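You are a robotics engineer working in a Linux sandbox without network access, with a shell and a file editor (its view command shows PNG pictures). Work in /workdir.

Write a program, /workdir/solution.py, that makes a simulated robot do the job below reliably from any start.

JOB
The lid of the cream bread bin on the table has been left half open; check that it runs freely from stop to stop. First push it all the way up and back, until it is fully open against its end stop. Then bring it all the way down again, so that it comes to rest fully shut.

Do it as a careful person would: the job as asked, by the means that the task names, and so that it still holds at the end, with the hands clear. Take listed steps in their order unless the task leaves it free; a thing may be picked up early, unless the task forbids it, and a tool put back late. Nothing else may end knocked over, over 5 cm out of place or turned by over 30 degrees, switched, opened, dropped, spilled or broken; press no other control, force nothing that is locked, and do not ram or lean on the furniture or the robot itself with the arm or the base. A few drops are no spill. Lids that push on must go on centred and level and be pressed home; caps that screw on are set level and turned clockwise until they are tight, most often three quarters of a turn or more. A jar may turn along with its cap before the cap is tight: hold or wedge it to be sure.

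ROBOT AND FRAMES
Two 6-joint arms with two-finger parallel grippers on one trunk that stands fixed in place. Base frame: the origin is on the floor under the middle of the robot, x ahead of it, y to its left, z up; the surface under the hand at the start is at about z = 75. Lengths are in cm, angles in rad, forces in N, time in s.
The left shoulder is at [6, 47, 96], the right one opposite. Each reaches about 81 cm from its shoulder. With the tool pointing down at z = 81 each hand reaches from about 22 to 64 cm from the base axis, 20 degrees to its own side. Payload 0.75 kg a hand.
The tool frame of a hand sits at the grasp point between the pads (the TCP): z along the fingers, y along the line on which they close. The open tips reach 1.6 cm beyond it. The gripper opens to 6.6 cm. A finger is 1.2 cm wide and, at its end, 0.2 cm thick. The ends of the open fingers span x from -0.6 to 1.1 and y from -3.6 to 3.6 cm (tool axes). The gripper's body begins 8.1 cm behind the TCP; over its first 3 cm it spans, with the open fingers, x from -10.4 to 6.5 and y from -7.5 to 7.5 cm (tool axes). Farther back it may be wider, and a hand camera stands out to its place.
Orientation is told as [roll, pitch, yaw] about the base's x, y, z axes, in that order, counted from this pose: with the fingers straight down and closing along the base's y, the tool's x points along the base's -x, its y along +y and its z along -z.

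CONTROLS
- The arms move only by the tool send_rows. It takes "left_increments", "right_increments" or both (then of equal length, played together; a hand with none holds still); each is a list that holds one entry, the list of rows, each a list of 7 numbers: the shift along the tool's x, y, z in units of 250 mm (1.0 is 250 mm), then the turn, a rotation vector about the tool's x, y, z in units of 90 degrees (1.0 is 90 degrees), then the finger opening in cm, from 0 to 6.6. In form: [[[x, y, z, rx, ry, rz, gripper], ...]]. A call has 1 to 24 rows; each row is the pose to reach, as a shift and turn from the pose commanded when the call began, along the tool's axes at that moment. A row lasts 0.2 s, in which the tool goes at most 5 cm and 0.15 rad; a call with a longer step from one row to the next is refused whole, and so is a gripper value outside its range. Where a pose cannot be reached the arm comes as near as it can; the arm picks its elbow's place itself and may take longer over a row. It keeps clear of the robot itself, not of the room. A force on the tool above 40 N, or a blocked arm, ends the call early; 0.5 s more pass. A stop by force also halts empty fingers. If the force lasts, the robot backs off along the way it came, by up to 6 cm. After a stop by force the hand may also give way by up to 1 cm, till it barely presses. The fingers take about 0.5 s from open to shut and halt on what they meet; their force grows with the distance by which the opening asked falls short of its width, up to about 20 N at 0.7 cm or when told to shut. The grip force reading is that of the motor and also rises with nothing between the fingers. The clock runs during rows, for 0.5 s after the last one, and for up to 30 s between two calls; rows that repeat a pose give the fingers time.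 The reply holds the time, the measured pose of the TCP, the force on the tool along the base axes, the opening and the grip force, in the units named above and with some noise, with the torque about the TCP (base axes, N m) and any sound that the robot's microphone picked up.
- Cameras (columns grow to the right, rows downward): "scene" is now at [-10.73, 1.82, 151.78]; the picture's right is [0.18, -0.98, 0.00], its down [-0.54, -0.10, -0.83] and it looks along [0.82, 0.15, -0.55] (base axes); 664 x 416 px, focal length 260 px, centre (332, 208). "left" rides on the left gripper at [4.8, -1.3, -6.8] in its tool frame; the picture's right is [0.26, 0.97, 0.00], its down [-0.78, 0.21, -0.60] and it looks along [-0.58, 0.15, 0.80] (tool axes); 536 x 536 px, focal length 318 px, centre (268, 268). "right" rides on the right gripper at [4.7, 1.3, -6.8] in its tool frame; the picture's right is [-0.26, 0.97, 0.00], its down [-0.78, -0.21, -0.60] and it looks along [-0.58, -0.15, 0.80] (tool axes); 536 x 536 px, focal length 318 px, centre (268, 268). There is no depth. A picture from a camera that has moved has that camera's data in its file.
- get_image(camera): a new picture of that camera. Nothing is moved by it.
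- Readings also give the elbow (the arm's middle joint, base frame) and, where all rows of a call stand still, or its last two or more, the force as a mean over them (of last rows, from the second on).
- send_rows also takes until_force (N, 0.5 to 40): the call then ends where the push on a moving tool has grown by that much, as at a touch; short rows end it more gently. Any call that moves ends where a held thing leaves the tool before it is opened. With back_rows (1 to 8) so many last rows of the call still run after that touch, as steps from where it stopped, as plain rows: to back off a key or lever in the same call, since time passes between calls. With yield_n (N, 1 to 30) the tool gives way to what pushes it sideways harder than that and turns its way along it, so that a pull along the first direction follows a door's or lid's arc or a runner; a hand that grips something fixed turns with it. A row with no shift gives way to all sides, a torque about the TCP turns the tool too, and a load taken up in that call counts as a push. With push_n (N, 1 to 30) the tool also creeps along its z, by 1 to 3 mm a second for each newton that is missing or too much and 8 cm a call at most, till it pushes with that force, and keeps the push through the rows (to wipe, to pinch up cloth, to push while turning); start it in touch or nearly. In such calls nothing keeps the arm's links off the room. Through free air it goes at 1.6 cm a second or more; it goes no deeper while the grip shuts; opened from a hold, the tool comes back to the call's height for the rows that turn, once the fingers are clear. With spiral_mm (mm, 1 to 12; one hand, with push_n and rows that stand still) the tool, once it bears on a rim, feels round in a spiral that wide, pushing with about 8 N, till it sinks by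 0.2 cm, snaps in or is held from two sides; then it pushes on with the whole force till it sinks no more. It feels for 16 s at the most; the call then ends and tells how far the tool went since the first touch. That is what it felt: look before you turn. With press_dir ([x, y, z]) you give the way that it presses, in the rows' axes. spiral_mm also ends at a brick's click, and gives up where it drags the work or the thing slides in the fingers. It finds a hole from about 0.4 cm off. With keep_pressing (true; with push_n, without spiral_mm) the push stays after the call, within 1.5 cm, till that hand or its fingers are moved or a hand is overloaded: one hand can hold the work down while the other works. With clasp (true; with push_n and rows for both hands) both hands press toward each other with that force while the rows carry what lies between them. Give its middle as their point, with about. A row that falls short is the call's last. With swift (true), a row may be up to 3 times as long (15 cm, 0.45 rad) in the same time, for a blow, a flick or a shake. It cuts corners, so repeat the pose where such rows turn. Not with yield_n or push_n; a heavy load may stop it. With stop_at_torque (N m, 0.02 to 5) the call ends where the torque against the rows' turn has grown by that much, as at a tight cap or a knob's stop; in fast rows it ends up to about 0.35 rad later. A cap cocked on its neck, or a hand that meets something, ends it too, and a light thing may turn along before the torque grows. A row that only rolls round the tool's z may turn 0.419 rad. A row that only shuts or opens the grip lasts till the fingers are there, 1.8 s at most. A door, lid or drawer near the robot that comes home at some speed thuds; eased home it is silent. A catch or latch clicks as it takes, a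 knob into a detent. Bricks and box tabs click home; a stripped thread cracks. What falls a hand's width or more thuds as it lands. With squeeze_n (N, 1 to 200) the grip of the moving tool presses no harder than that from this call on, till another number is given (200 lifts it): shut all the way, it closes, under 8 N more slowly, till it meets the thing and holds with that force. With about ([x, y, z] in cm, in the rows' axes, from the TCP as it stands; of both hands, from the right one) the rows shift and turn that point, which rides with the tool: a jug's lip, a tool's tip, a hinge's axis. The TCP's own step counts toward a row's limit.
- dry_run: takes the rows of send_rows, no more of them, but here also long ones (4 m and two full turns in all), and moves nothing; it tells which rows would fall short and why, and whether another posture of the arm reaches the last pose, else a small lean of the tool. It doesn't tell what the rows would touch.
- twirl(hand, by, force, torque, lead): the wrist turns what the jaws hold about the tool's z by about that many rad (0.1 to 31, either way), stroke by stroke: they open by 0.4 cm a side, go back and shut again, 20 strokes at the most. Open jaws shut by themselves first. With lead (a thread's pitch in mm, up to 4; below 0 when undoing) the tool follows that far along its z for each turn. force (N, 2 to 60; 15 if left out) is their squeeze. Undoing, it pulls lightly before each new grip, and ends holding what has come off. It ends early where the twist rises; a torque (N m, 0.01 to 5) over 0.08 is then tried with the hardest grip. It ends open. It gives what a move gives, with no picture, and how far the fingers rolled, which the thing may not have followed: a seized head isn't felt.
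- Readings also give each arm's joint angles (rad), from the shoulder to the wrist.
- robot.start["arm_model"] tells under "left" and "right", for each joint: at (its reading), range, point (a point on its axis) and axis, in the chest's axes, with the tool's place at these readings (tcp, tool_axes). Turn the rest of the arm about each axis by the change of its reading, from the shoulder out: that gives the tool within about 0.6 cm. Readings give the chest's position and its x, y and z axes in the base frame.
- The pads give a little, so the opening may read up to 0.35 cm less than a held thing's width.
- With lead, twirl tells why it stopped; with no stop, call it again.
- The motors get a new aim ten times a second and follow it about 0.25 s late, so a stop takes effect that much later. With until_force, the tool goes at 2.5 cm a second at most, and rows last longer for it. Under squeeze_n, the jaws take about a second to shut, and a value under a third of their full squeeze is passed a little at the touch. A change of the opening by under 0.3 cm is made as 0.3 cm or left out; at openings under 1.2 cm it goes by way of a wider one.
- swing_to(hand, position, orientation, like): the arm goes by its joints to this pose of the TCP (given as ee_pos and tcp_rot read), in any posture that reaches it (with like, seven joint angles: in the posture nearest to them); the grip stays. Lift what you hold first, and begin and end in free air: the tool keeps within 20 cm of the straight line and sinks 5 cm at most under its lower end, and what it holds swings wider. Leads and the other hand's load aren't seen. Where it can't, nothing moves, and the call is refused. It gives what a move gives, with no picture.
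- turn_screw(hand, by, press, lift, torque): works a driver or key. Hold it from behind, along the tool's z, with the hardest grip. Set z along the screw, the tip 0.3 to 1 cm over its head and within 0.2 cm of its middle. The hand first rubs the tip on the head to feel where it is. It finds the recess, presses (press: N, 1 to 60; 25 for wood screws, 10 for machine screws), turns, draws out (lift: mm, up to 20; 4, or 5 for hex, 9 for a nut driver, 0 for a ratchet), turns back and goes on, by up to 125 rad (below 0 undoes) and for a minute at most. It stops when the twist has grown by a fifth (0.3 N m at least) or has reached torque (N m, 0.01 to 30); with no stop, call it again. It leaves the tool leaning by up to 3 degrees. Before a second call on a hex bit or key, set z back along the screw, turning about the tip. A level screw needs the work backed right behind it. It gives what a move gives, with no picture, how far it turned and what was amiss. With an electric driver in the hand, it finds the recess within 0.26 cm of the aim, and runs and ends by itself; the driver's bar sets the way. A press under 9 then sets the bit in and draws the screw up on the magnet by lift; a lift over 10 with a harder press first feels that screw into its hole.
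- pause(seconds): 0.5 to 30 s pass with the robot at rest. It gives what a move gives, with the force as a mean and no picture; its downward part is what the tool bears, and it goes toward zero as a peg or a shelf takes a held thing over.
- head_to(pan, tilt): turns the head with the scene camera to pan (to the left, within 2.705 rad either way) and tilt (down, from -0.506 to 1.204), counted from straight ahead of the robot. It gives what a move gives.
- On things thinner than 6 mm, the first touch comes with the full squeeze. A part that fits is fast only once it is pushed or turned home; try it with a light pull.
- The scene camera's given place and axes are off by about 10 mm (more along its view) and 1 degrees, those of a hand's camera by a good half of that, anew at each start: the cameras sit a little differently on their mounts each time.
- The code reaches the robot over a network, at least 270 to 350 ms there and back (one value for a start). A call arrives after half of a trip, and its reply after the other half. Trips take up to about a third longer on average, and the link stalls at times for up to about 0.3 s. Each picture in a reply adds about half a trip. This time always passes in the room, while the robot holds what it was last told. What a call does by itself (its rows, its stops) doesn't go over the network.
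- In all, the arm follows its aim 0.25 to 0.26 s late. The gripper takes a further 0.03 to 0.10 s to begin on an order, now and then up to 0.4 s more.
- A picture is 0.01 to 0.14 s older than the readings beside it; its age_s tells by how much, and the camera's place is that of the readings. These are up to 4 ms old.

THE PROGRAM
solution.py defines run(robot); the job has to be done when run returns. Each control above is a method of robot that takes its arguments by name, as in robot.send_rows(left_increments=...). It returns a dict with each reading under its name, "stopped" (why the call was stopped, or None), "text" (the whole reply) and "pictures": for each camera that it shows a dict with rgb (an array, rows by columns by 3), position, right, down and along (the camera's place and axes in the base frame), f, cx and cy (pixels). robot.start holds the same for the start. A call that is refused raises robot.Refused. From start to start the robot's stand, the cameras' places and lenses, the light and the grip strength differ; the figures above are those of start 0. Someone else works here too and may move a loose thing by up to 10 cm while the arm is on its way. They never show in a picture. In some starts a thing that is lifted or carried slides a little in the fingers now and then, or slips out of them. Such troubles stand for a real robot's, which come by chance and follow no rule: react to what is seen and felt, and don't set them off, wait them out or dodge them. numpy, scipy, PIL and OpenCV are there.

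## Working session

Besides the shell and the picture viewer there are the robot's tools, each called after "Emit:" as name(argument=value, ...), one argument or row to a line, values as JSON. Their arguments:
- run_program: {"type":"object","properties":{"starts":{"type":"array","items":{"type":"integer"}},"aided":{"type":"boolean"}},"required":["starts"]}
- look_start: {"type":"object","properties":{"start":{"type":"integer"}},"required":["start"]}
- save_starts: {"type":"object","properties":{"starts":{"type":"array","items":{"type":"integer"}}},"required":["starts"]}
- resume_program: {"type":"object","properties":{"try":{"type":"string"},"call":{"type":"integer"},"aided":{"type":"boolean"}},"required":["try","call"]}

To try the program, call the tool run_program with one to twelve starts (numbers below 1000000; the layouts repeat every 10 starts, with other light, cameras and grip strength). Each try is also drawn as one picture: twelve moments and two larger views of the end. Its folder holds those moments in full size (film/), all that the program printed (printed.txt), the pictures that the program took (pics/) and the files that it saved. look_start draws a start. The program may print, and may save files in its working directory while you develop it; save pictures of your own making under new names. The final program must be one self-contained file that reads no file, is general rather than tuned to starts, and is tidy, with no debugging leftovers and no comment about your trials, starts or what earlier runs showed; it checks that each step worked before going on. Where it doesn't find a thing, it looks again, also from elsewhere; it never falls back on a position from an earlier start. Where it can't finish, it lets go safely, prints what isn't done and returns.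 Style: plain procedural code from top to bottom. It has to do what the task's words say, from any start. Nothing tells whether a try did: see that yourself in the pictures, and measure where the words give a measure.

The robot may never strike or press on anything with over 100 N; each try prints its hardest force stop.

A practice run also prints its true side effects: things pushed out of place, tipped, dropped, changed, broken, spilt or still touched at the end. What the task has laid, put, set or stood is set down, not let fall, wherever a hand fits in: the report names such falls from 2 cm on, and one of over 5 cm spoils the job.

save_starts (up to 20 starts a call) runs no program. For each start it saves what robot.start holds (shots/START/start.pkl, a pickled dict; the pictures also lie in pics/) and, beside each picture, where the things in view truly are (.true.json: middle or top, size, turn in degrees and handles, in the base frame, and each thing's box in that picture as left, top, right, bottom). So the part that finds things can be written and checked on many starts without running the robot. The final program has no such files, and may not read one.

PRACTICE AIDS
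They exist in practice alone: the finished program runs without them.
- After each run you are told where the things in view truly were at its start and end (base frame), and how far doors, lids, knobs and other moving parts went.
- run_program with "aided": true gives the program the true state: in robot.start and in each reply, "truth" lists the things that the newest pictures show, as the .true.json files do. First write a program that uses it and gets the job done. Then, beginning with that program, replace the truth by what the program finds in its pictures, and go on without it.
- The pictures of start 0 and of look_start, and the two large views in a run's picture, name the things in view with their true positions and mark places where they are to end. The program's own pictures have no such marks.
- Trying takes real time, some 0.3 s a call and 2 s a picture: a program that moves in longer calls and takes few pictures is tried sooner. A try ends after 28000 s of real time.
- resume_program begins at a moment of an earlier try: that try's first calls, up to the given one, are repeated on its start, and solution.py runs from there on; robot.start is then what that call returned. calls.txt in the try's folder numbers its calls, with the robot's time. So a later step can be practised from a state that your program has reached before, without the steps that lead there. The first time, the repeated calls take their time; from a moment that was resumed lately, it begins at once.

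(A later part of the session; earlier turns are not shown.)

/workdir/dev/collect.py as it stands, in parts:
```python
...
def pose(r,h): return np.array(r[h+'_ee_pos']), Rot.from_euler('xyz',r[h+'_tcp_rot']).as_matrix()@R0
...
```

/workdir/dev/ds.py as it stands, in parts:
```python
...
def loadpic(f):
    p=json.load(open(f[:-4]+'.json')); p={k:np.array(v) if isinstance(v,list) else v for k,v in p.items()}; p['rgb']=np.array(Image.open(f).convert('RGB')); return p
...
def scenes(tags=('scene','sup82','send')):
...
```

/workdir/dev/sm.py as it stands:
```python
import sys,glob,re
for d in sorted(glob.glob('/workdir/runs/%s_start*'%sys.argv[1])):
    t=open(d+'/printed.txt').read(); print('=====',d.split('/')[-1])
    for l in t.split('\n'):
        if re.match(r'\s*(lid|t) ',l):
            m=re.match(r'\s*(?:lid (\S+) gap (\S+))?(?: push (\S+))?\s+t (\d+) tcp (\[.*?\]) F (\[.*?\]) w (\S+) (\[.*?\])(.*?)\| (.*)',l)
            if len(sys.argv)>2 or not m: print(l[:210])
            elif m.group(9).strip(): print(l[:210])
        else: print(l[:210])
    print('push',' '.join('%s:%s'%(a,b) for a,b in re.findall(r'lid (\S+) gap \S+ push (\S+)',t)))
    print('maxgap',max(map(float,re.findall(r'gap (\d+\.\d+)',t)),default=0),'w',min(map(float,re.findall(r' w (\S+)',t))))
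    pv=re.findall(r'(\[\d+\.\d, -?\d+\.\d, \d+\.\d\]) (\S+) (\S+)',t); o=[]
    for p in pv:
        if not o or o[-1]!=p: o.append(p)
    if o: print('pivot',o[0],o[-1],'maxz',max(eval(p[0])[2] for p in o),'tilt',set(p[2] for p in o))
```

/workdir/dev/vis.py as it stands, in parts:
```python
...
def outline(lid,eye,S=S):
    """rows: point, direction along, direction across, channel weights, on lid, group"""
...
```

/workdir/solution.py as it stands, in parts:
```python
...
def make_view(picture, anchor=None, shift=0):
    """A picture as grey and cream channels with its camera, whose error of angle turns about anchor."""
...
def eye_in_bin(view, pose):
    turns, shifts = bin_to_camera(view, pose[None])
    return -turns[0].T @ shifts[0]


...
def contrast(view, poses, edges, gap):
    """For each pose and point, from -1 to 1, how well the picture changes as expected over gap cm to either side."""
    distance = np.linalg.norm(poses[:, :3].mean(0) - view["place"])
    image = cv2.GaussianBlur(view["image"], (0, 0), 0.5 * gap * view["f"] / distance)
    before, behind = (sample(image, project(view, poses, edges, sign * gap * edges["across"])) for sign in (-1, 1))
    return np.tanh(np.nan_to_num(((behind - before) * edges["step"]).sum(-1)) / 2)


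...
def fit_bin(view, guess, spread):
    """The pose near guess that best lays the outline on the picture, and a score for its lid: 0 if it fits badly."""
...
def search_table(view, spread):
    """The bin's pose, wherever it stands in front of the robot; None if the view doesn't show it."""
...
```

```bash
cd /workdir && python dev/sm.py 006 all | awk '/006_start24/,/006_start25/' | head -100; ls runs/006_start24 runs/006_start24/pics
```

```text
===== 006_start24
  fit -3.5:0.89/15 34.8:0.93/56 34.8:0.93/56 34.9:0.93/56 65.0:0.92/12 65.4:0.92/12 77.1:0.92/12
The lid stands at 35 degrees.
  arm ('right', 46, 12, np.float64(0.49500708773970964))
   t 12 tcp [ 29.9  -15.29 102.67] F [ 0.6 -0.3  6.8] w 6.61 [0. 0. 0.]   | 35.0 [-10.6  -5.3  11.6] [54.5, -10.0, 76.0] -90.0 0
   t 13 tcp [ 29.62 -14.85 102.15] F [ -3.6 -10.2  -0.6] w 6.61 [ 0.8  1.  -1. ]   | 35.0 [-10.9  -4.8  11.1] [54.5, -10.0, 76.0] -90.0 0
  shift [ 2.9  -2.12 -3.73] 1.32
  hand fit 18 [ 54.36 -11.15  74.38   0.44  35.27   1.    -2.98   2.07] 35.3:0.85/58
   t 16 tcp [ 32.4  -15.72  97.65] F [-1.3  0.6  8.7] w 6.61 [-1.  1.  1.]   | 35.0 [-8.1 -5.7  6.6] [54.5, -10.0, 76.0] -90.0 0
  shift [ 0.36 -0.72 -0.13] 0.03
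  hand fit 12 [ 55.16 -11.85  75.36   0.51  35.2    0.78  -2.97   2.45] 35.2:0.90/63
   t 19 tcp [ 35.82 -14.98  96.21] F [-7.7 -9.3  1.2] w 6.61 [-1.  1. -1.]   | 35.0 [-4.7 -5.   5.1] [54.5, -10.0, 76.0] -90.0 0
  shift [ 0.3  -0.67 -0.02] 0.02
  hand fit 8 [ 55.28 -11.84  75.36   0.49  35.19   0.55  -2.75   2.61] 35.2:0.88/64
   t 21 tcp [ 37.27 -14.8   94.65] F [-7.7 -9.3  1.8] w 3.6 [-1.  1. -1.]   | 35.0 [-3.2 -4.8  3.6] [54.5, -10.0, 76.0] -90.0 0
   t 23 tcp [ 39.63 -13.97  92.3 ] F [-8.1 -8.8  2.6] w 3.6 [-1.  1. -1.]   | 35.0 [-0.9 -4.   1.2] [54.5, -10.0, 76.0] -90.0 0
   t 24 tcp [ 41.25 -13.45  90.56] F [-8.6 -8.3  3.5] w 3.6 [-1.  1. -1.]   | 35.0 [ 0.8 -3.4 -0.5] [54.5, -10.0, 76.0] -90.0 0
   t 26 tcp [ 41.3  -13.42  90.56] F [-7.1 -6.5  3.7] w 0.55 [-1.  1. -1.]   | 34.2 [ 1.  -3.4 -0.3] [54.5, -10.0, 76.0] -90.0 0
   t 27 tcp [ 42.1  -13.39  91.25] F [-13.  -10.4   2.5] w 0.52 [-1.   0.4 -1. ]   | 37.2 [ 1.  -3.4 -0.3] [54.5, -10.0, 76.0] -90.0 0
  lid 38.2 gap 0.08   t 29 tcp [ 43.23 -13.38  92.13] F [-12.   -9.1   0.7] w 0.52 [-1.   0.7 -1. ]   | 41.4 [ 0.9 -3.4 -0.4] [54.5, -10.0, 76.0] -90.0 0
  lid 42.2 gap 0.09   t 30 tcp [ 44.61 -13.34  93.03] F [-12.8 -13.7   0.6] w 0.52 [-1.  1. -1.]   | 46.1 [ 0.9 -3.3 -0.5] [54.5, -10.0, 76.0] -90.0 0
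  lid 46.7 gap 0.10   t 32 tcp [ 45.89 -13.33  93.75] F [-12.6 -12.1  -0.4] w 0.52 [-1.  1. -1.]   | 50.3 [ 0.9 -3.3 -0.5] [54.5, -10.0, 76.0] -90.0 0
  lid 50.8 gap 0.11   t 33 tcp [ 47.26 -13.29  94.38] F [-12.9 -12.5  -0.5] w 0.52 [-1.  1. -1.]   | 54.6 [ 0.9 -3.3 -0.5] [54.5, -10.0, 76.0] -90.0 0
  lid 55.0 gap 0.13   t 34 tcp [ 48.64 -13.27  94.87] F [-11.9 -13.   -0.3] w 0.49 [-1.  1. -1.]   | 58.8 [ 0.8 -3.3 -0.5] [54.5, -10.0, 76.0] -90.0 0
  lid 59.1 gap 0.13   t 36 tcp [ 50.04 -13.25  95.3 ] F [-13.  -12.8  -0.4] w 0.49 [-1.  1. -1.]   | 62.9 [ 0.8 -3.2 -0.6] [54.5, -10.0, 76.0] -90.0 0
  lid 63.1 gap 0.14   t 37 tcp [ 51.38 -13.24  95.58] F [-12.7 -11.2  -1.6] w 0.49 [-1.  1. -1.]   | 66.7 [ 0.9 -3.2 -0.6] [54.5, -10.0, 76.0] -90.0 0
  lid 66.9 gap 0.14   t 39 tcp [ 52.85 -13.23  95.81] F [-13.2 -11.2  -0.8] w 0.46 [-1.  1. -1.]   | 70.8 [ 0.9 -3.2 -0.6] [54.5, -10.0, 76.0] -90.0 0
  lid 71.1 gap 0.13   t 40 tcp [ 53.11 -13.21  95.83] F [-13.8 -10.9  -0.2] w 0.46 [-1.  1. -1.]   | 71.6 [ 0.8 -3.2 -0.6] [54.5, -10.0, 76.0] -90.0 0
  lid 71.8 gap 0.15 push 13.9   t 42 tcp [ 53.6  -13.22  95.86] F [-13.4 -11.6  -1.1] w 0.46 [-1.  1. -1.]   | 73.0 [ 0.9 -3.2 -0.6] [54.5, -10.0, 76.0] -90.0 0
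  lid 73.2 gap 0.14 push 13.5   t 43 tcp [ 53.96 -13.19  95.9 ] F [-13.6 -12.   -0.3] w 0.46 [-1.  1. -1.]   | 73.9 [ 0.9 -3.2 -0.6] [54.5, -10.0, 76.0] -90.0 0
  lid 74.2 gap 0.16 push 13.7   t 45 tcp [ 54.3  -13.18  95.92] F [-13.1 -11.9  -1. ] w 0.46 [-1.  1. -1.]   | 74.9 [ 0.9 -3.2 -0.6] [54.5, -10.0, 76.0] -90.0 0
  lid 75.1 gap 0.17 push 13.2   t 46 tcp [ 54.71 -13.2   95.92] F [-13.6  -9.9  -0.6] w 0.46 [-1.  1. -1.]   | 76.1 [ 0.8 -3.2 -0.6] [54.5, -10.0, 76.0] -90.0 0
  lid 76.3 gap 0.15 push 13.7   t 48 tcp [ 55.03 -13.17  95.91] F [-13.9 -10.4  -0.3] w 0.46 [-1.  1. -1.]   | 76.9 [ 0.8 -3.2 -0.7] [54.5, -10.0, 76.0] -90.0 0
  lid 77.2 gap 0.18 push 14.0   t 49 tcp [ 55.41 -13.18  95.92] F [-14.2 -11.4  -0.3] w 0.46 [-1.  1. -1.]   | 78.0 [ 0.9 -3.2 -0.7] [54.5, -10.0, 76.0] -90.0 0
  lid 78.2 gap 0.17 push 14.3   t 51 tcp [ 55.47 -13.14  95.94] F [-21.3 -16.4   0.3] w 0.46 [-1.  1. -1.]   | 78.0 [ 0.9 -3.1 -0.7] [54.5, -10.0, 76.0] -90.0 0
  lid 78.4 gap 0.20 push 21.4   t 52 tcp [ 55.88 -13.14  96.09] F [-22.1 -14.7   2.2] w 0.46 [-1.  1. -1.]   | 78.0 [ 0.9 -3.1 -0.6] [54.5, -10.0, 76.2] -90.0 1
  lid 79.5 gap 0.24 push 22.2   t 53 tcp [ 55.71 -13.17  95.99] F [ 2.6  4.1 10.4] w 0.46 [-1.  1. -1.]   | 78.0 [ 0.9 -3.2 -0.7] [54.5, -10.0, 76.1] -90.0 1
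  fit -1.3:0.66/7 13.0:0.67/-1 29.5:0.66/7 40.2:0.69/10 59.1:0.73/-0 77.6:0.74/29 78.3:0.76/30
   t 57 tcp [ 55.71 -13.18  95.99] F [ 1.2  2.6 11.2] w 0.46 [-1.  1. -1.]   | 78.0 [ 0.9 -3.2 -0.7] [54.5, -10.0, 76.1] -90.0 1
   t 59 tcp [ 54.01 -13.26  95.84] F [15.5 10.4  5.3] w 0.46 [ 1. -1.  1.]   | 73.9 [ 0.9 -3.3 -0.7] [54.5, -10.0, 76.0] -90.0 0
  lid 74.3 gap 0.13   t 60 tcp [ 52.52 -13.24  95.64] F [14.8 10.2  4.4] w 0.46 [ 1. -1.  1.]   | 69.6 [ 1.  -3.2 -0.7] [54.5, -10.0, 76.0] -90.0 0
  lid 70.1 gap 0.18   t 62 tcp [ 51.13 -13.26  95.38] F [12.8  9.6  3.3] w 0.46 [ 1. -1.  1.]   | 65.6 [ 1.  -3.3 -0.7] [54.5, -10.0, 76.0] -90.0 0
  lid 66.1 gap 0.20   t 63 tcp [ 49.73 -13.29  94.99] F [14.1  8.6  3.9] w 0.46 [ 1. -1.  1.]   | 61.4 [ 1.  -3.3 -0.7] [54.5, -10.0, 76.0] -90.0 0
  lid 62.1 gap 0.22   t 65 tcp [ 48.36 -13.29  94.52] F [11.6  8.3  3.6] w 0.46 [ 1. -1.  1.]   | 57.3 [ 1.1 -3.3 -0.7] [54.5, -10.0, 76.0] -90.0 0
  lid 58.0 gap 0.25   t 66 tcp [ 46.86 -13.3   93.85] F [11.3 10.3  1.4] w 0.46 [ 1. -1.  1.]   | 52.6 [ 1.2 -3.3 -0.8] [54.5, -10.0, 76.0] -90.0 0
  lid 53.4 gap 0.30   t 68 tcp [ 45.53 -13.34  93.1 ] F [10.3  9.2  0.5] w 0.43 [ 1. -1.  1.]   | 48.2 [ 1.2 -3.3 -0.8] [54.5, -10.0, 76.0] -90.0 0
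  lid 49.1 gap 0.36   t 69 tcp [ 44.29 -13.37  92.31] F [11.   9.7 -0.4] w 0.43 [ 1. -1.  1.]   | 43.9 [ 1.3 -3.4 -0.7] [54.5, -10.0, 76.0] -90.0 0
  lid 44.9 gap 0.40   t 71 tcp [ 43.07 -13.39  91.35] F [10.3 12.  -2.3] w 0.43 [ 1. -1.  1.]   | 39.4 [ 1.4 -3.4 -0.8] [54.5, -10.0, 76.0] -90.0 0
  lid 40.5 gap 0.48   t 72 tcp [ 42.07 -13.43  90.51] F [11.2  9.5 -1.2] w 0.43 [ 1. -1.  1.]   | 35.8 [ 1.4 -3.4 -0.7] [54.5, -10.0, 76.0] -90.0 0
  lid 36.8 gap 0.49   t 74 tcp [ 41.01 -13.61  89.63] F [11.1  6.4 -2.6] w 0.41 [ 1.  -0.2  1. ]   | 32.1 [ 1.4 -3.4 -0.7] [54.3, -10.1, 76.0] -90.0 0
  lid 32.9 gap 0.43   t 75 tcp [ 40.07 -13.61  88.54] F [ 6.9 -0.9  2.7] w 0.41 [1. 1. 1.]   | 27.9 [ 1.6 -3.4 -0.7] [54.3, -10.1, 76.0] -90.0 0
  lid 28.8 gap 0.48   t 76 tcp [ 39.21 -13.66  87.44] F [10.3  2.5  2.3] w 0.41 [1. 1. 1.]   | 23.9 [ 1.6 -3.5 -0.7] [54.3, -10.1, 76.0] -90.0 0
  lid 24.8 gap 0.52   t 78 tcp [ 38.42 -13.67  86.28] F [10.5  2.   1.9] w 0.41 [1. 1. 1.]   | 19.8 [ 1.6 -3.5 -0.6] [54.2, -10.1, 76.0] -90.0 0
  lid 20.8 gap 0.53   t 79 tcp [ 37.73 -13.74  85.13] F [9.9 2.1 1.3] w 0.41 [1. 1. 1.]   | 16.0 [ 1.7 -3.4 -0.6] [54.2, -10.1, 76.0] -90.0 0
  lid 17.0 gap 0.56   t 81 tcp [ 37.17 -13.76  83.92] F [11.2  1.9  2.5] w 0.41 [1. 1. 1.]   | 12.1 [ 1.8 -3.5 -0.5] [54.2, -10.1, 76.0] -90.0 0
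  lid 13.2 gap 0.61   t 82 tcp [ 36.64 -13.79  82.65] F [11.7  2.8  2.3] w 0.41 [1. 1. 1.]   | 8.1 [ 1.8 -3.5 -0.4] [54.1, -10.1, 76.0] -90.0 0
  lid 9.2 gap 0.64   t 84 tcp [ 36.29 -13.79  81.64] F [13.6  2.3  3. ] w 0.38 [1. 1. 1.]   | 5.1 [ 1.9 -3.5 -0.5] [54.1, -10.1, 76.0] -89.0 0
  lid 6.2 gap 0.65   t 85 tcp [ 36.15 -13.82  81.3 ] F [12.   3.3  3.6] w 0.38 [1. 1. 1.]   | 4.1 [ 1.9 -3.5 -0.4] [54.0, -10.1, 76.0] -89.0 0
  lid 5.1 gap 0.63 push 6.1   t 87 tcp [ 36.1  -13.82  80.97] F [11.9  2.6  3.6] w 0.38 [1. 1. 1.]   | 3.0 [ 1.9 -3.5 -0.4] [54.0, -10.1, 76.0] -89.0 0
  lid 4.2 gap 0.68 push 6.1   t 88 tcp [ 36.02 -13.81  80.73] F [13.7  4.1  3.3] w 0.38 [1. 1. 1.]   | 2.3 [ 1.9 -3.5 -0.4] [54.0, -10.1, 76.0] -89.0 0
  lid 3.4 gap 0.66 push 6.2   t 90 tcp [ 35.99 -13.81  80.43] F [13.8  3.4  3.6] w 0.38 [1. 1. 1.]   | 1.4 [ 2.  -3.5 -0.4] [54.0, -10.1, 76.0] -89.0 0
  lid 2.6 gap 0.70 push 6.5   t 91 tcp [ 35.89 -13.83  80.13] F [14.3  4.6  3.4] w 0.38 [1. 1. 1.]   | 0.6 [ 2.  -3.5 -0.4] [54.0, -10.1, 76.0] -89.0 0
  lid 1.7 gap 0.69 push 6.4   t 93 tcp [ 35.84 -13.84  79.94] F [12.4  2.6  6.4] w 0.38 [1. 1. 1.]   | -0.0 [ 2.  -3.4 -0.4] [53.9, -10.1, 76.0] -89.0 0
  lid 1.1 gap 0.69 push 9.0   t 94 tcp [ 35.87 -13.84  79.94] F [ 9.5 -2.1 12.6] w 0.38 [1. 1. 1.]   | -0.0 [ 2.1 -3.4 -0.4] [53.9, -10.1, 76.0] -89.0 0
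  lid 1.1 gap 0.72 push 14.4   t 96 tcp [ 35.89 -13.84  79.95] F [ 6.1 -6.3 19.9] w 0.38 [1. 1. 1.]   | -0.0 [ 2.1 -3.4 -0.3] [53.9, -10.1, 76.0] -89.0 0
  lid 1.2 gap 0.73 push 20.7   t 97 tcp [ 35.85 -13.86  79.94] F [ 7.4 -3.   6.3] w 0.38 [1. 1. 1.]   | -0.0 [ 2.1 -3.5 -0.4] [53.9, -10.1, 76.0] -89.0 0
   t 98 tcp [ 34.91 -13.44  79.41] F [1.6 1.4 4.6] w 3.57 [1. 1. 1.]   | -0.0 [ 1.1 -3.  -0.9] [53.9, -10.1, 76.0] -89.0 0
   t 100 tcp [ 35.41 -14.29  80.3 ] F [  4.9  11.1 -10.5] w 3.57 [-1. -1.  1.]   | -0.0 [ 1.6 -3.9  0. ] [53.9, -10.1, 76.0] -89.0 0
   t 101 tcp [ 33.52 -14.22  81.97] F [ 6.6  9.3 -9.5] w 3.57 [ 1. -1.  1.]   | -0.0 [-0.3 -3.8  1.7] [53.9, -10.1, 76.0] -89.0 0
   t 103 tcp [ 30.56 -15.38  85.79] F [ 6.4 10.6 -8. ] w 3.57 [ 1. -1.  1.]   | -0.0 [-3.2 -5.   5.5] [53.9, -10.1, 76.0] -89.0 0
   t 107 tcp [ 30.87 -14.38 103.15] F [ 0.3  2.7 -8.7] w 6.58 [ 1. -1. -1.]   | -0.0 [-2.9 -4.  22.9] [53.9, -10.1, 76.0] -89.0 0
  fit -0.8:0.87/26 27.6:0.87/4 27.8:0.86/4 51.2:0.85/-5 66.4:0.85/15 66.5:0.85/15 66.6:0.84/15
The lid stands at -1 degrees.
Done: the lid ran up to its open stop and back, and rests shut.

push 71.8:13.9 73.2:13.5 74.2:13.7 75.1:13.2 76.3:13.7 77.2:14.0 78.2:14.3 78.4:21.4 79.5:22.2 5.1:6.1 4.2:6.1 3.4:6.2 2.6:6.5 1.7:6.4 1.1:9.0 1.1:14.4 1.2:20.7
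maxgap 0.73 w 0.38
pivot ('[54.5, -10.0, 76.0]', '-90.0', '0') ('[53.9, -10.1, 76.0]', '-89.0', '0') maxz 76.2 tilt {'1', '0'}
===== 006_start25
runs/006_start24:
calls.txt
film
film.png
pics
printed.txt
solution.py

runs/006_start24/pics:
000_left.json
000_left.png
000_right.json
000_right.png
000_scene.json
000_scene.png
005_scene.json
005_scene.png
006_right.json
006_right.png
010_right.json
010_right.png
012_right.json
012_right.png
015_right.json
015_right.png
045_scene.json
045_scene.png
090_scene.json
090_scene.png
```

```bash
cd /workdir && ls runs/006_start22/pics | grep scene.png; python - <<'E'
from PIL import Image
import glob
ims=[]
for s in (22,24,20):
    fs=sorted(glob.glob(f'runs/006_start{s}/pics/*_scene.png'))
    ims.append([Image.open(f).crop((200,40,560,300)).resize((540,390),Image.LANCZOS) for f in (fs[1],fs[-2],fs[-1])])
W=Image.new('RGB',(1620,1170))
for r,row in enumerate(ims):
    for c,i in enumerate(row): W.paste(i,(c*540,r*390))
W.save('dev/m1.png')
E
```

```text
000_scene.png
004_scene.png
036_scene.png
076_scene.png
124_scene.png
```

View /workdir/dev/m1.png

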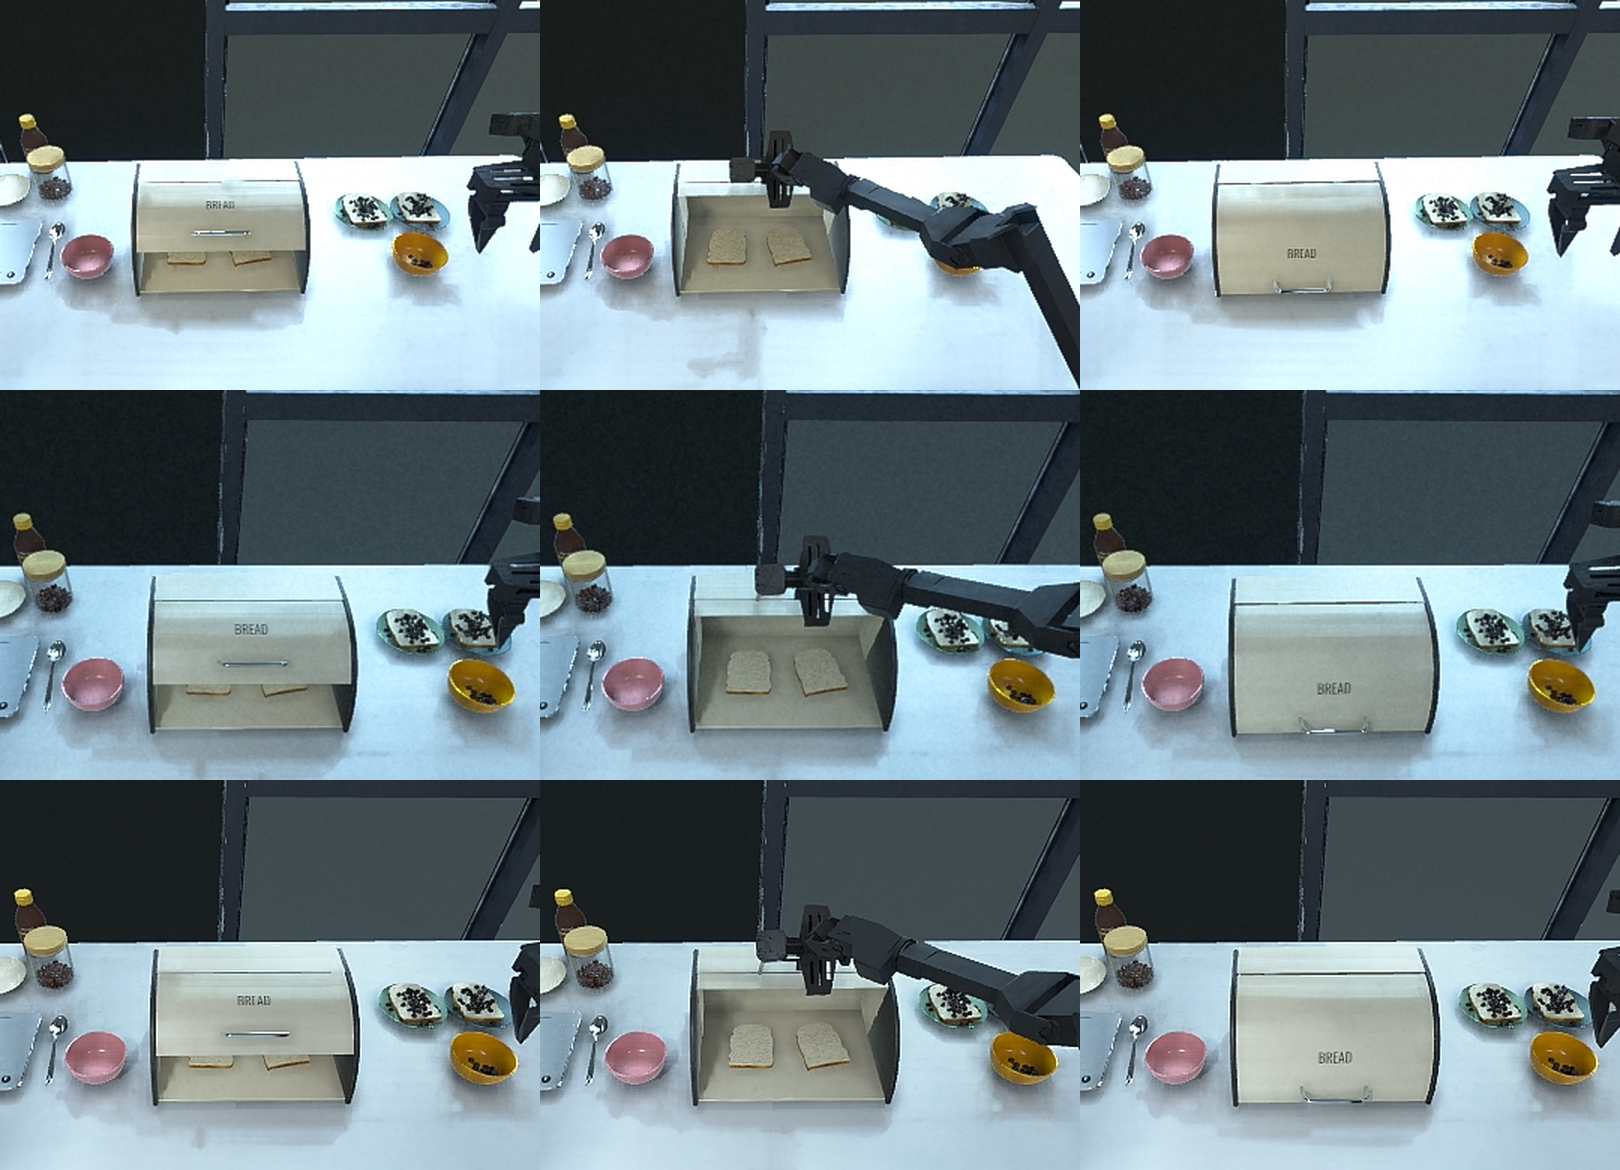

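```bash
cd /workdir && cat dev/ds.py; ls runs; cat > dev/p7.py <<'E'
import sys,glob,json,io,contextlib
sys.path.insert(0,'/workdir'); sys.path.insert(0,'/workdir/dev')
import numpy as np, solution as S
from ds import loadpic
from multiprocessing import Pool
PIV={0:(59.5,-10),1:(54.5,-10),2:(64.5,-5)}
def piv(s): return PIV[(s%10)%3]
jobs=[]
for d in sorted(glob.glob('runs/00[56]_start*')):
    s=int(d.split('start')[1]); fs=sorted(glob.glob(d+'/pics/*_scene.png'))
    jobs+=[(fs[1],s,35),(fs[-2],s,78),(fs[-1],s,0)]
def scores(view,pose):
    e=S.outline(pose[4],S.eye_in_bin(view,pose)); o=[]
    for gap in (0.5,0.35,0.25):
        o.append(S.contrast(view,pose[None],e,gap)[0]@e['on_lid'])
    return o
def f(j):
    fn,s,lid=j
    view=S.make_view(loadpic(fn))
    with contextlib.redirect_stdout(io.StringIO()):
        g=S.search_table(view,S.SCENE_SPREAD)
    if g is None: g=np.r_[piv(s),76,0,0,0,0,0]
    fits=[S.fit_bin(view,np.r_[g[:4],l,0,0,0],S.SCENE_SPREAD)[0] for l in np.linspace(0,78,7)]
    sc=np.array([scores(view,p) for p in fits]); ok=np.array([abs(p[4]-lid)<3 for p in fits]); inr=np.array([-4<p[4]<83 for p in fits])
    return fn,lid,sc[ok].max(0) if ok.any() else None,sc[~ok&inr].max(0)
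with Pool(8) as P:
    for r in sorted(P.map(f,jobs),key=lambda r:r[1]): print(*r)
E
python dev/p7.py
```

```text
import sys,pickle,time,io,contextlib,glob,json; sys.path.insert(0,'..')
from solution import *
from t1 import truth
from PIL import Image
np.set_printoptions(precision=2,suppress=True,linewidth=220)
def loadpic(f):
    p=json.load(open(f[:-4]+'.json')); p={k:np.array(v) if isinstance(v,list) else v for k,v in p.items()}; p['rgb']=np.array(Image.open(f).convert('RGB')); return p
PIV={0:(59.5,-10),1:(54.5,-10),2:(64.5,-5)}
def scenes(tags=('scene','sup82','send')):
    D=[]
    for s in range(1,13):
        for r in pickle.load(open(f'../runs/004_start{s}/log.pkl','rb')):
            if r['tag'] in tags: D.append((s,r['tag'],r['pictures']['scene'],truth(r)))
    for d in sorted(glob.glob('../runs/0*_start*')):
        if int(d.split('/')[2][:3])<5: continue
        s=int(d.split('start')[1]); fs=sorted(glob.glob(d+'/pics/*_scene.png'))
        if len(fs)!=4: continue
        for f,t,l in zip(fs[1:],('scene','sup82','send'),(35,78,0)):
            if t in tags: D.append((s,t,loadpic(f),np.r_[PIV[s%10%3],76,0,l,0,0,0.]))
    return D
002_start0
003_start0
004_start1
004_start10
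004_start11
004_start12
004_start2
004_start3
004_start4
004_start5
004_start6
004_start7
004_start8
004_start9
005_start20
005_start21
005_start22
006_start20
006_start21
006_start22
006_start23
006_start24
006_start25
runs/005_start20/pics/087_scene.png 0 [22.28 18.6  14.86] [10.33  8.33  6.84]
runs/005_start21/pics/085_scene.png 0 [28.34 27.15 25.64] [6.98 5.85 4.65]
runs/005_start22/pics/086_scene.png 0 [30.39 27.93 25.25] [15.35 12.24  9.36]
runs/006_start20/pics/090_scene.png 0 [27.35 25.36 20.58] [15.51 13.01 10.38]
runs/006_start21/pics/088_scene.png 0 [27.27 24.21 21.21] [6.7  5.4  4.17]
runs/006_start22/pics/124_scene.png 0 [30.11 27.69 25.15] [22.02 16.98 12.58]
runs/006_start23/pics/091_scene.png 0 [27.23 26.62 24.76] [8.74 7.8  6.56]
runs/006_start24/pics/090_scene.png 0 [25.93 23.9  20.74] [14.87 11.51  8.44]
runs/006_start25/pics/091_scene.png 0 [24.11 21.09 18.44] [10.24  8.01  6.06]
runs/005_start20/pics/004_scene.png 35 [63.55 61.21 56.93] [13.34 11.95  9.16]
runs/005_start21/pics/004_scene.png 35 [62.87 59.53 52.89] [7.   6.3  5.19]
runs/005_start22/pics/004_scene.png 35 [57.15 55.65 50.64] [18.14 15.32 13.97]
runs/006_start20/pics/004_scene.png 35 [63.55 61.21 56.93] [13.34 11.95  9.16]
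runs/006_start21/pics/004_scene.png 35 [62.83 59.53 52.89] [16.19 13.57 11.06]
runs/006_start22/pics/004_scene.png 35 [59.08 56.39 50.31] [21.05 17.78 14.08]
runs/006_start23/pics/005_scene.png 35 [54.53 50.34 44.53] [13.3  11.16  9.15]
runs/006_start24/pics/005_scene.png 35 [56.32 53.35 48.43] [14.9  12.22  9.64]
runs/006_start25/pics/005_scene.png 35 [52.98 48.93 41.34] [15.42 14.68 12.61]
runs/005_start20/pics/041_scene.png 78 [29.68 28.67 26.9 ] [ 9.15 10.23 10.17]
runs/005_start21/pics/041_scene.png 78 [21.57 20.18 17.24] [10.01 10.98 10.62]
runs/005_start22/pics/040_scene.png 78 [23.27 21.79 19.45] [11.78  9.2   7.03]
runs/006_start20/pics/042_scene.png 78 [29.77 29.   26.38] [10.08 10.59 10.07]
runs/006_start21/pics/043_scene.png 78 [21.47 19.55 17.18] [10.04 10.3   9.8 ]
runs/006_start22/pics/076_scene.png 78 [23.06 21.35 19.4 ] [12.15 10.19  8.77]
runs/006_start23/pics/043_scene.png 78 [26.04 23.2  19.71] [10.13 10.85 10.23]
runs/006_start24/pics/045_scene.png 78 [29.49 28.95 26.98] [9.39 9.65 9.28]
runs/006_start25/pics/045_scene.png 78 [22.42 20.07 17.12] [8.32 7.63 6.69]
```

```bash
cd /workdir/dev && cat > p7.py <<'E'
import sys,glob,json,io,contextlib
sys.path.insert(0,'/workdir'); sys.path.insert(0,'/workdir/dev')
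import numpy as np, solution as S
from ds import *
from multiprocessing import Pool
D=scenes()
def scores(view,pose):
    e=S.outline(pose[4],S.eye_in_bin(view,pose)); o=[]
    o.append(S.contrast(view,pose[None],e,0.5)[0]@e['on_lid'])
    for gap,d in ((0.5,3),(0.5,4),(0.5,5),(0.35,3),(0.35,4)):
        c=S.contrast(view,pose+np.outer([0,-d,d],np.eye(8)[4]),e,gap)@e['on_lid']
        o.append(c[0]-c[1:].mean())
    return o
def f(i):
    s,tag,pic,tr=D[i]; lid=tr[4]
    view=S.make_view(pic)
    g=tr.copy()
    fits=[S.fit_bin(view,np.r_[g[:4],l,0,0,0],S.SCENE_SPREAD)[0] for l in np.linspace(0,78,7)]
    sc=np.array([scores(view,p) for p in fits]); ok=np.array([abs(p[4]-lid)<3 for p in fits]); inr=np.array([-4<p[4]<83 for p in fits])
    return s,tag,lid,sc[ok].max(0) if ok.any() else np.full(6,np.nan),sc[~ok&inr].max(0) if (~ok&inr).any() else np.zeros(6)
with Pool(8) as P: R=P.map(f,range(len(D)))
for tag in ('scene','sup82','send'):
    r=[x for x in R if x[1]==tag]; a=np.array([x[3] for x in r]); b=np.array([x[4] for x in r])
    print(tag,len(r),[x[2] for x in r]); print(' true min',np.nanmin(a,0),'nan',np.isnan(a[:,0]).sum()); print(' false max',b.max(0)); print(' min diff',np.nanmin(a-b,0))
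E
python p7.py
```

```text
scene 20 [np.float64(35.0), np.float64(35.0), np.float64(35.0), np.float64(35.0), np.float64(35.0), np.float64(35.0), np.float64(35.0), np.float64(35.0), np.float64(35.0), np.float64(35.0), np.float64(35.0), np.float64(35.0), np.float64(35.0), np.float64(35.0), np.float64(35.0), np.float64(35.0), np.float64(35.0), np.float64(35.0), np.float64(35.0), np.float64(35.0)]
 true min [49.06 43.74 48.21 49.19 45.52 44.29] nan 0
 false max [20.46 18.45 24.75 29.44 20.32 23.17]
 min diff [35.3  35.11 34.96 30.26 35.89 31.86]
sup82 20 [np.float64(78.0), np.float64(77.2), np.float64(78.0), np.float64(78.0), np.float64(78.0), np.float64(78.0), np.float64(78.0), np.float64(77.8), np.float64(78.0), np.float64(78.0), np.float64(78.0), np.float64(77.8), np.float64(78.0), np.float64(78.0), np.float64(78.0), np.float64(78.0), np.float64(78.0), np.float64(78.0), np.float64(78.0), np.float64(78.0)]
 true min [19.27  8.91 14.67 17.2  11.23 14.36] nan 0
 false max [12.76 16.25 17.88 19.18 17.38 16.98]
 min diff [10.37 -3.85  1.03  3.45 -2.92  1.3 ]
send 20 [np.float64(-0.0), np.float64(-0.0), np.float64(-0.0), np.float64(-0.0), np.float64(-0.0), np.float64(-0.0), np.float64(-0.0), np.float64(-0.0), np.float64(-0.0), np.float64(-0.0), np.float64(-0.0), np.float64(-0.0), np.float64(0.0), np.float64(0.0), np.float64(0.0), np.float64(0.0), np.float64(0.0), np.float64(0.0), np.float64(0.0), np.float64(0.0)]
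 true min [22.24 21.1  27.19 30.44 20.23 24.65] nan 0
 false max [15.48 10.74 12.92 13.72 11.23 12.21]
 min diff [10.97 15.54 19.87 20.98 14.78 18.4 ]
```

```bash
cd /workdir/dev && sed -i 's/o.append(c\[0\]-c\[1:\].mean())/o.append(c[0]-max(0,c[1:].min()))/; s/,\[x\[2\] for x in r\])/)/' p7.py && sed -i 's/if len(fs)!=4: continue/fs=[fs[0],fs[1],fs[-2],fs[-1]]/' ds.py && python p7.py
```

```text
scene 21
 true min [49.06 49.06 49.06 49.06 45.02 45.02] nan 0
 false max [21.06 19.73 20.46 20.46 19.62 19.62]
 min diff [35.3  36.6  37.73 37.73 34.37 34.37]
sup82 21
 true min [19.27 11.48 15.63 17.51 11.88 14.78] nan 0
 false max [12.76 12.76 12.76 12.76 11.87 11.87]
 min diff [10.37  0.55  6.27  8.61  2.83  5.73]
send 21
 true min [22.24 22.24 22.24 22.24 18.56 18.56] nan 0
 false max [21.91 13.8  14.98 16.71 12.99 12.99]
 min diff [ 8.21 13.4  12.22 11.74 12.21 10.8 ]
```

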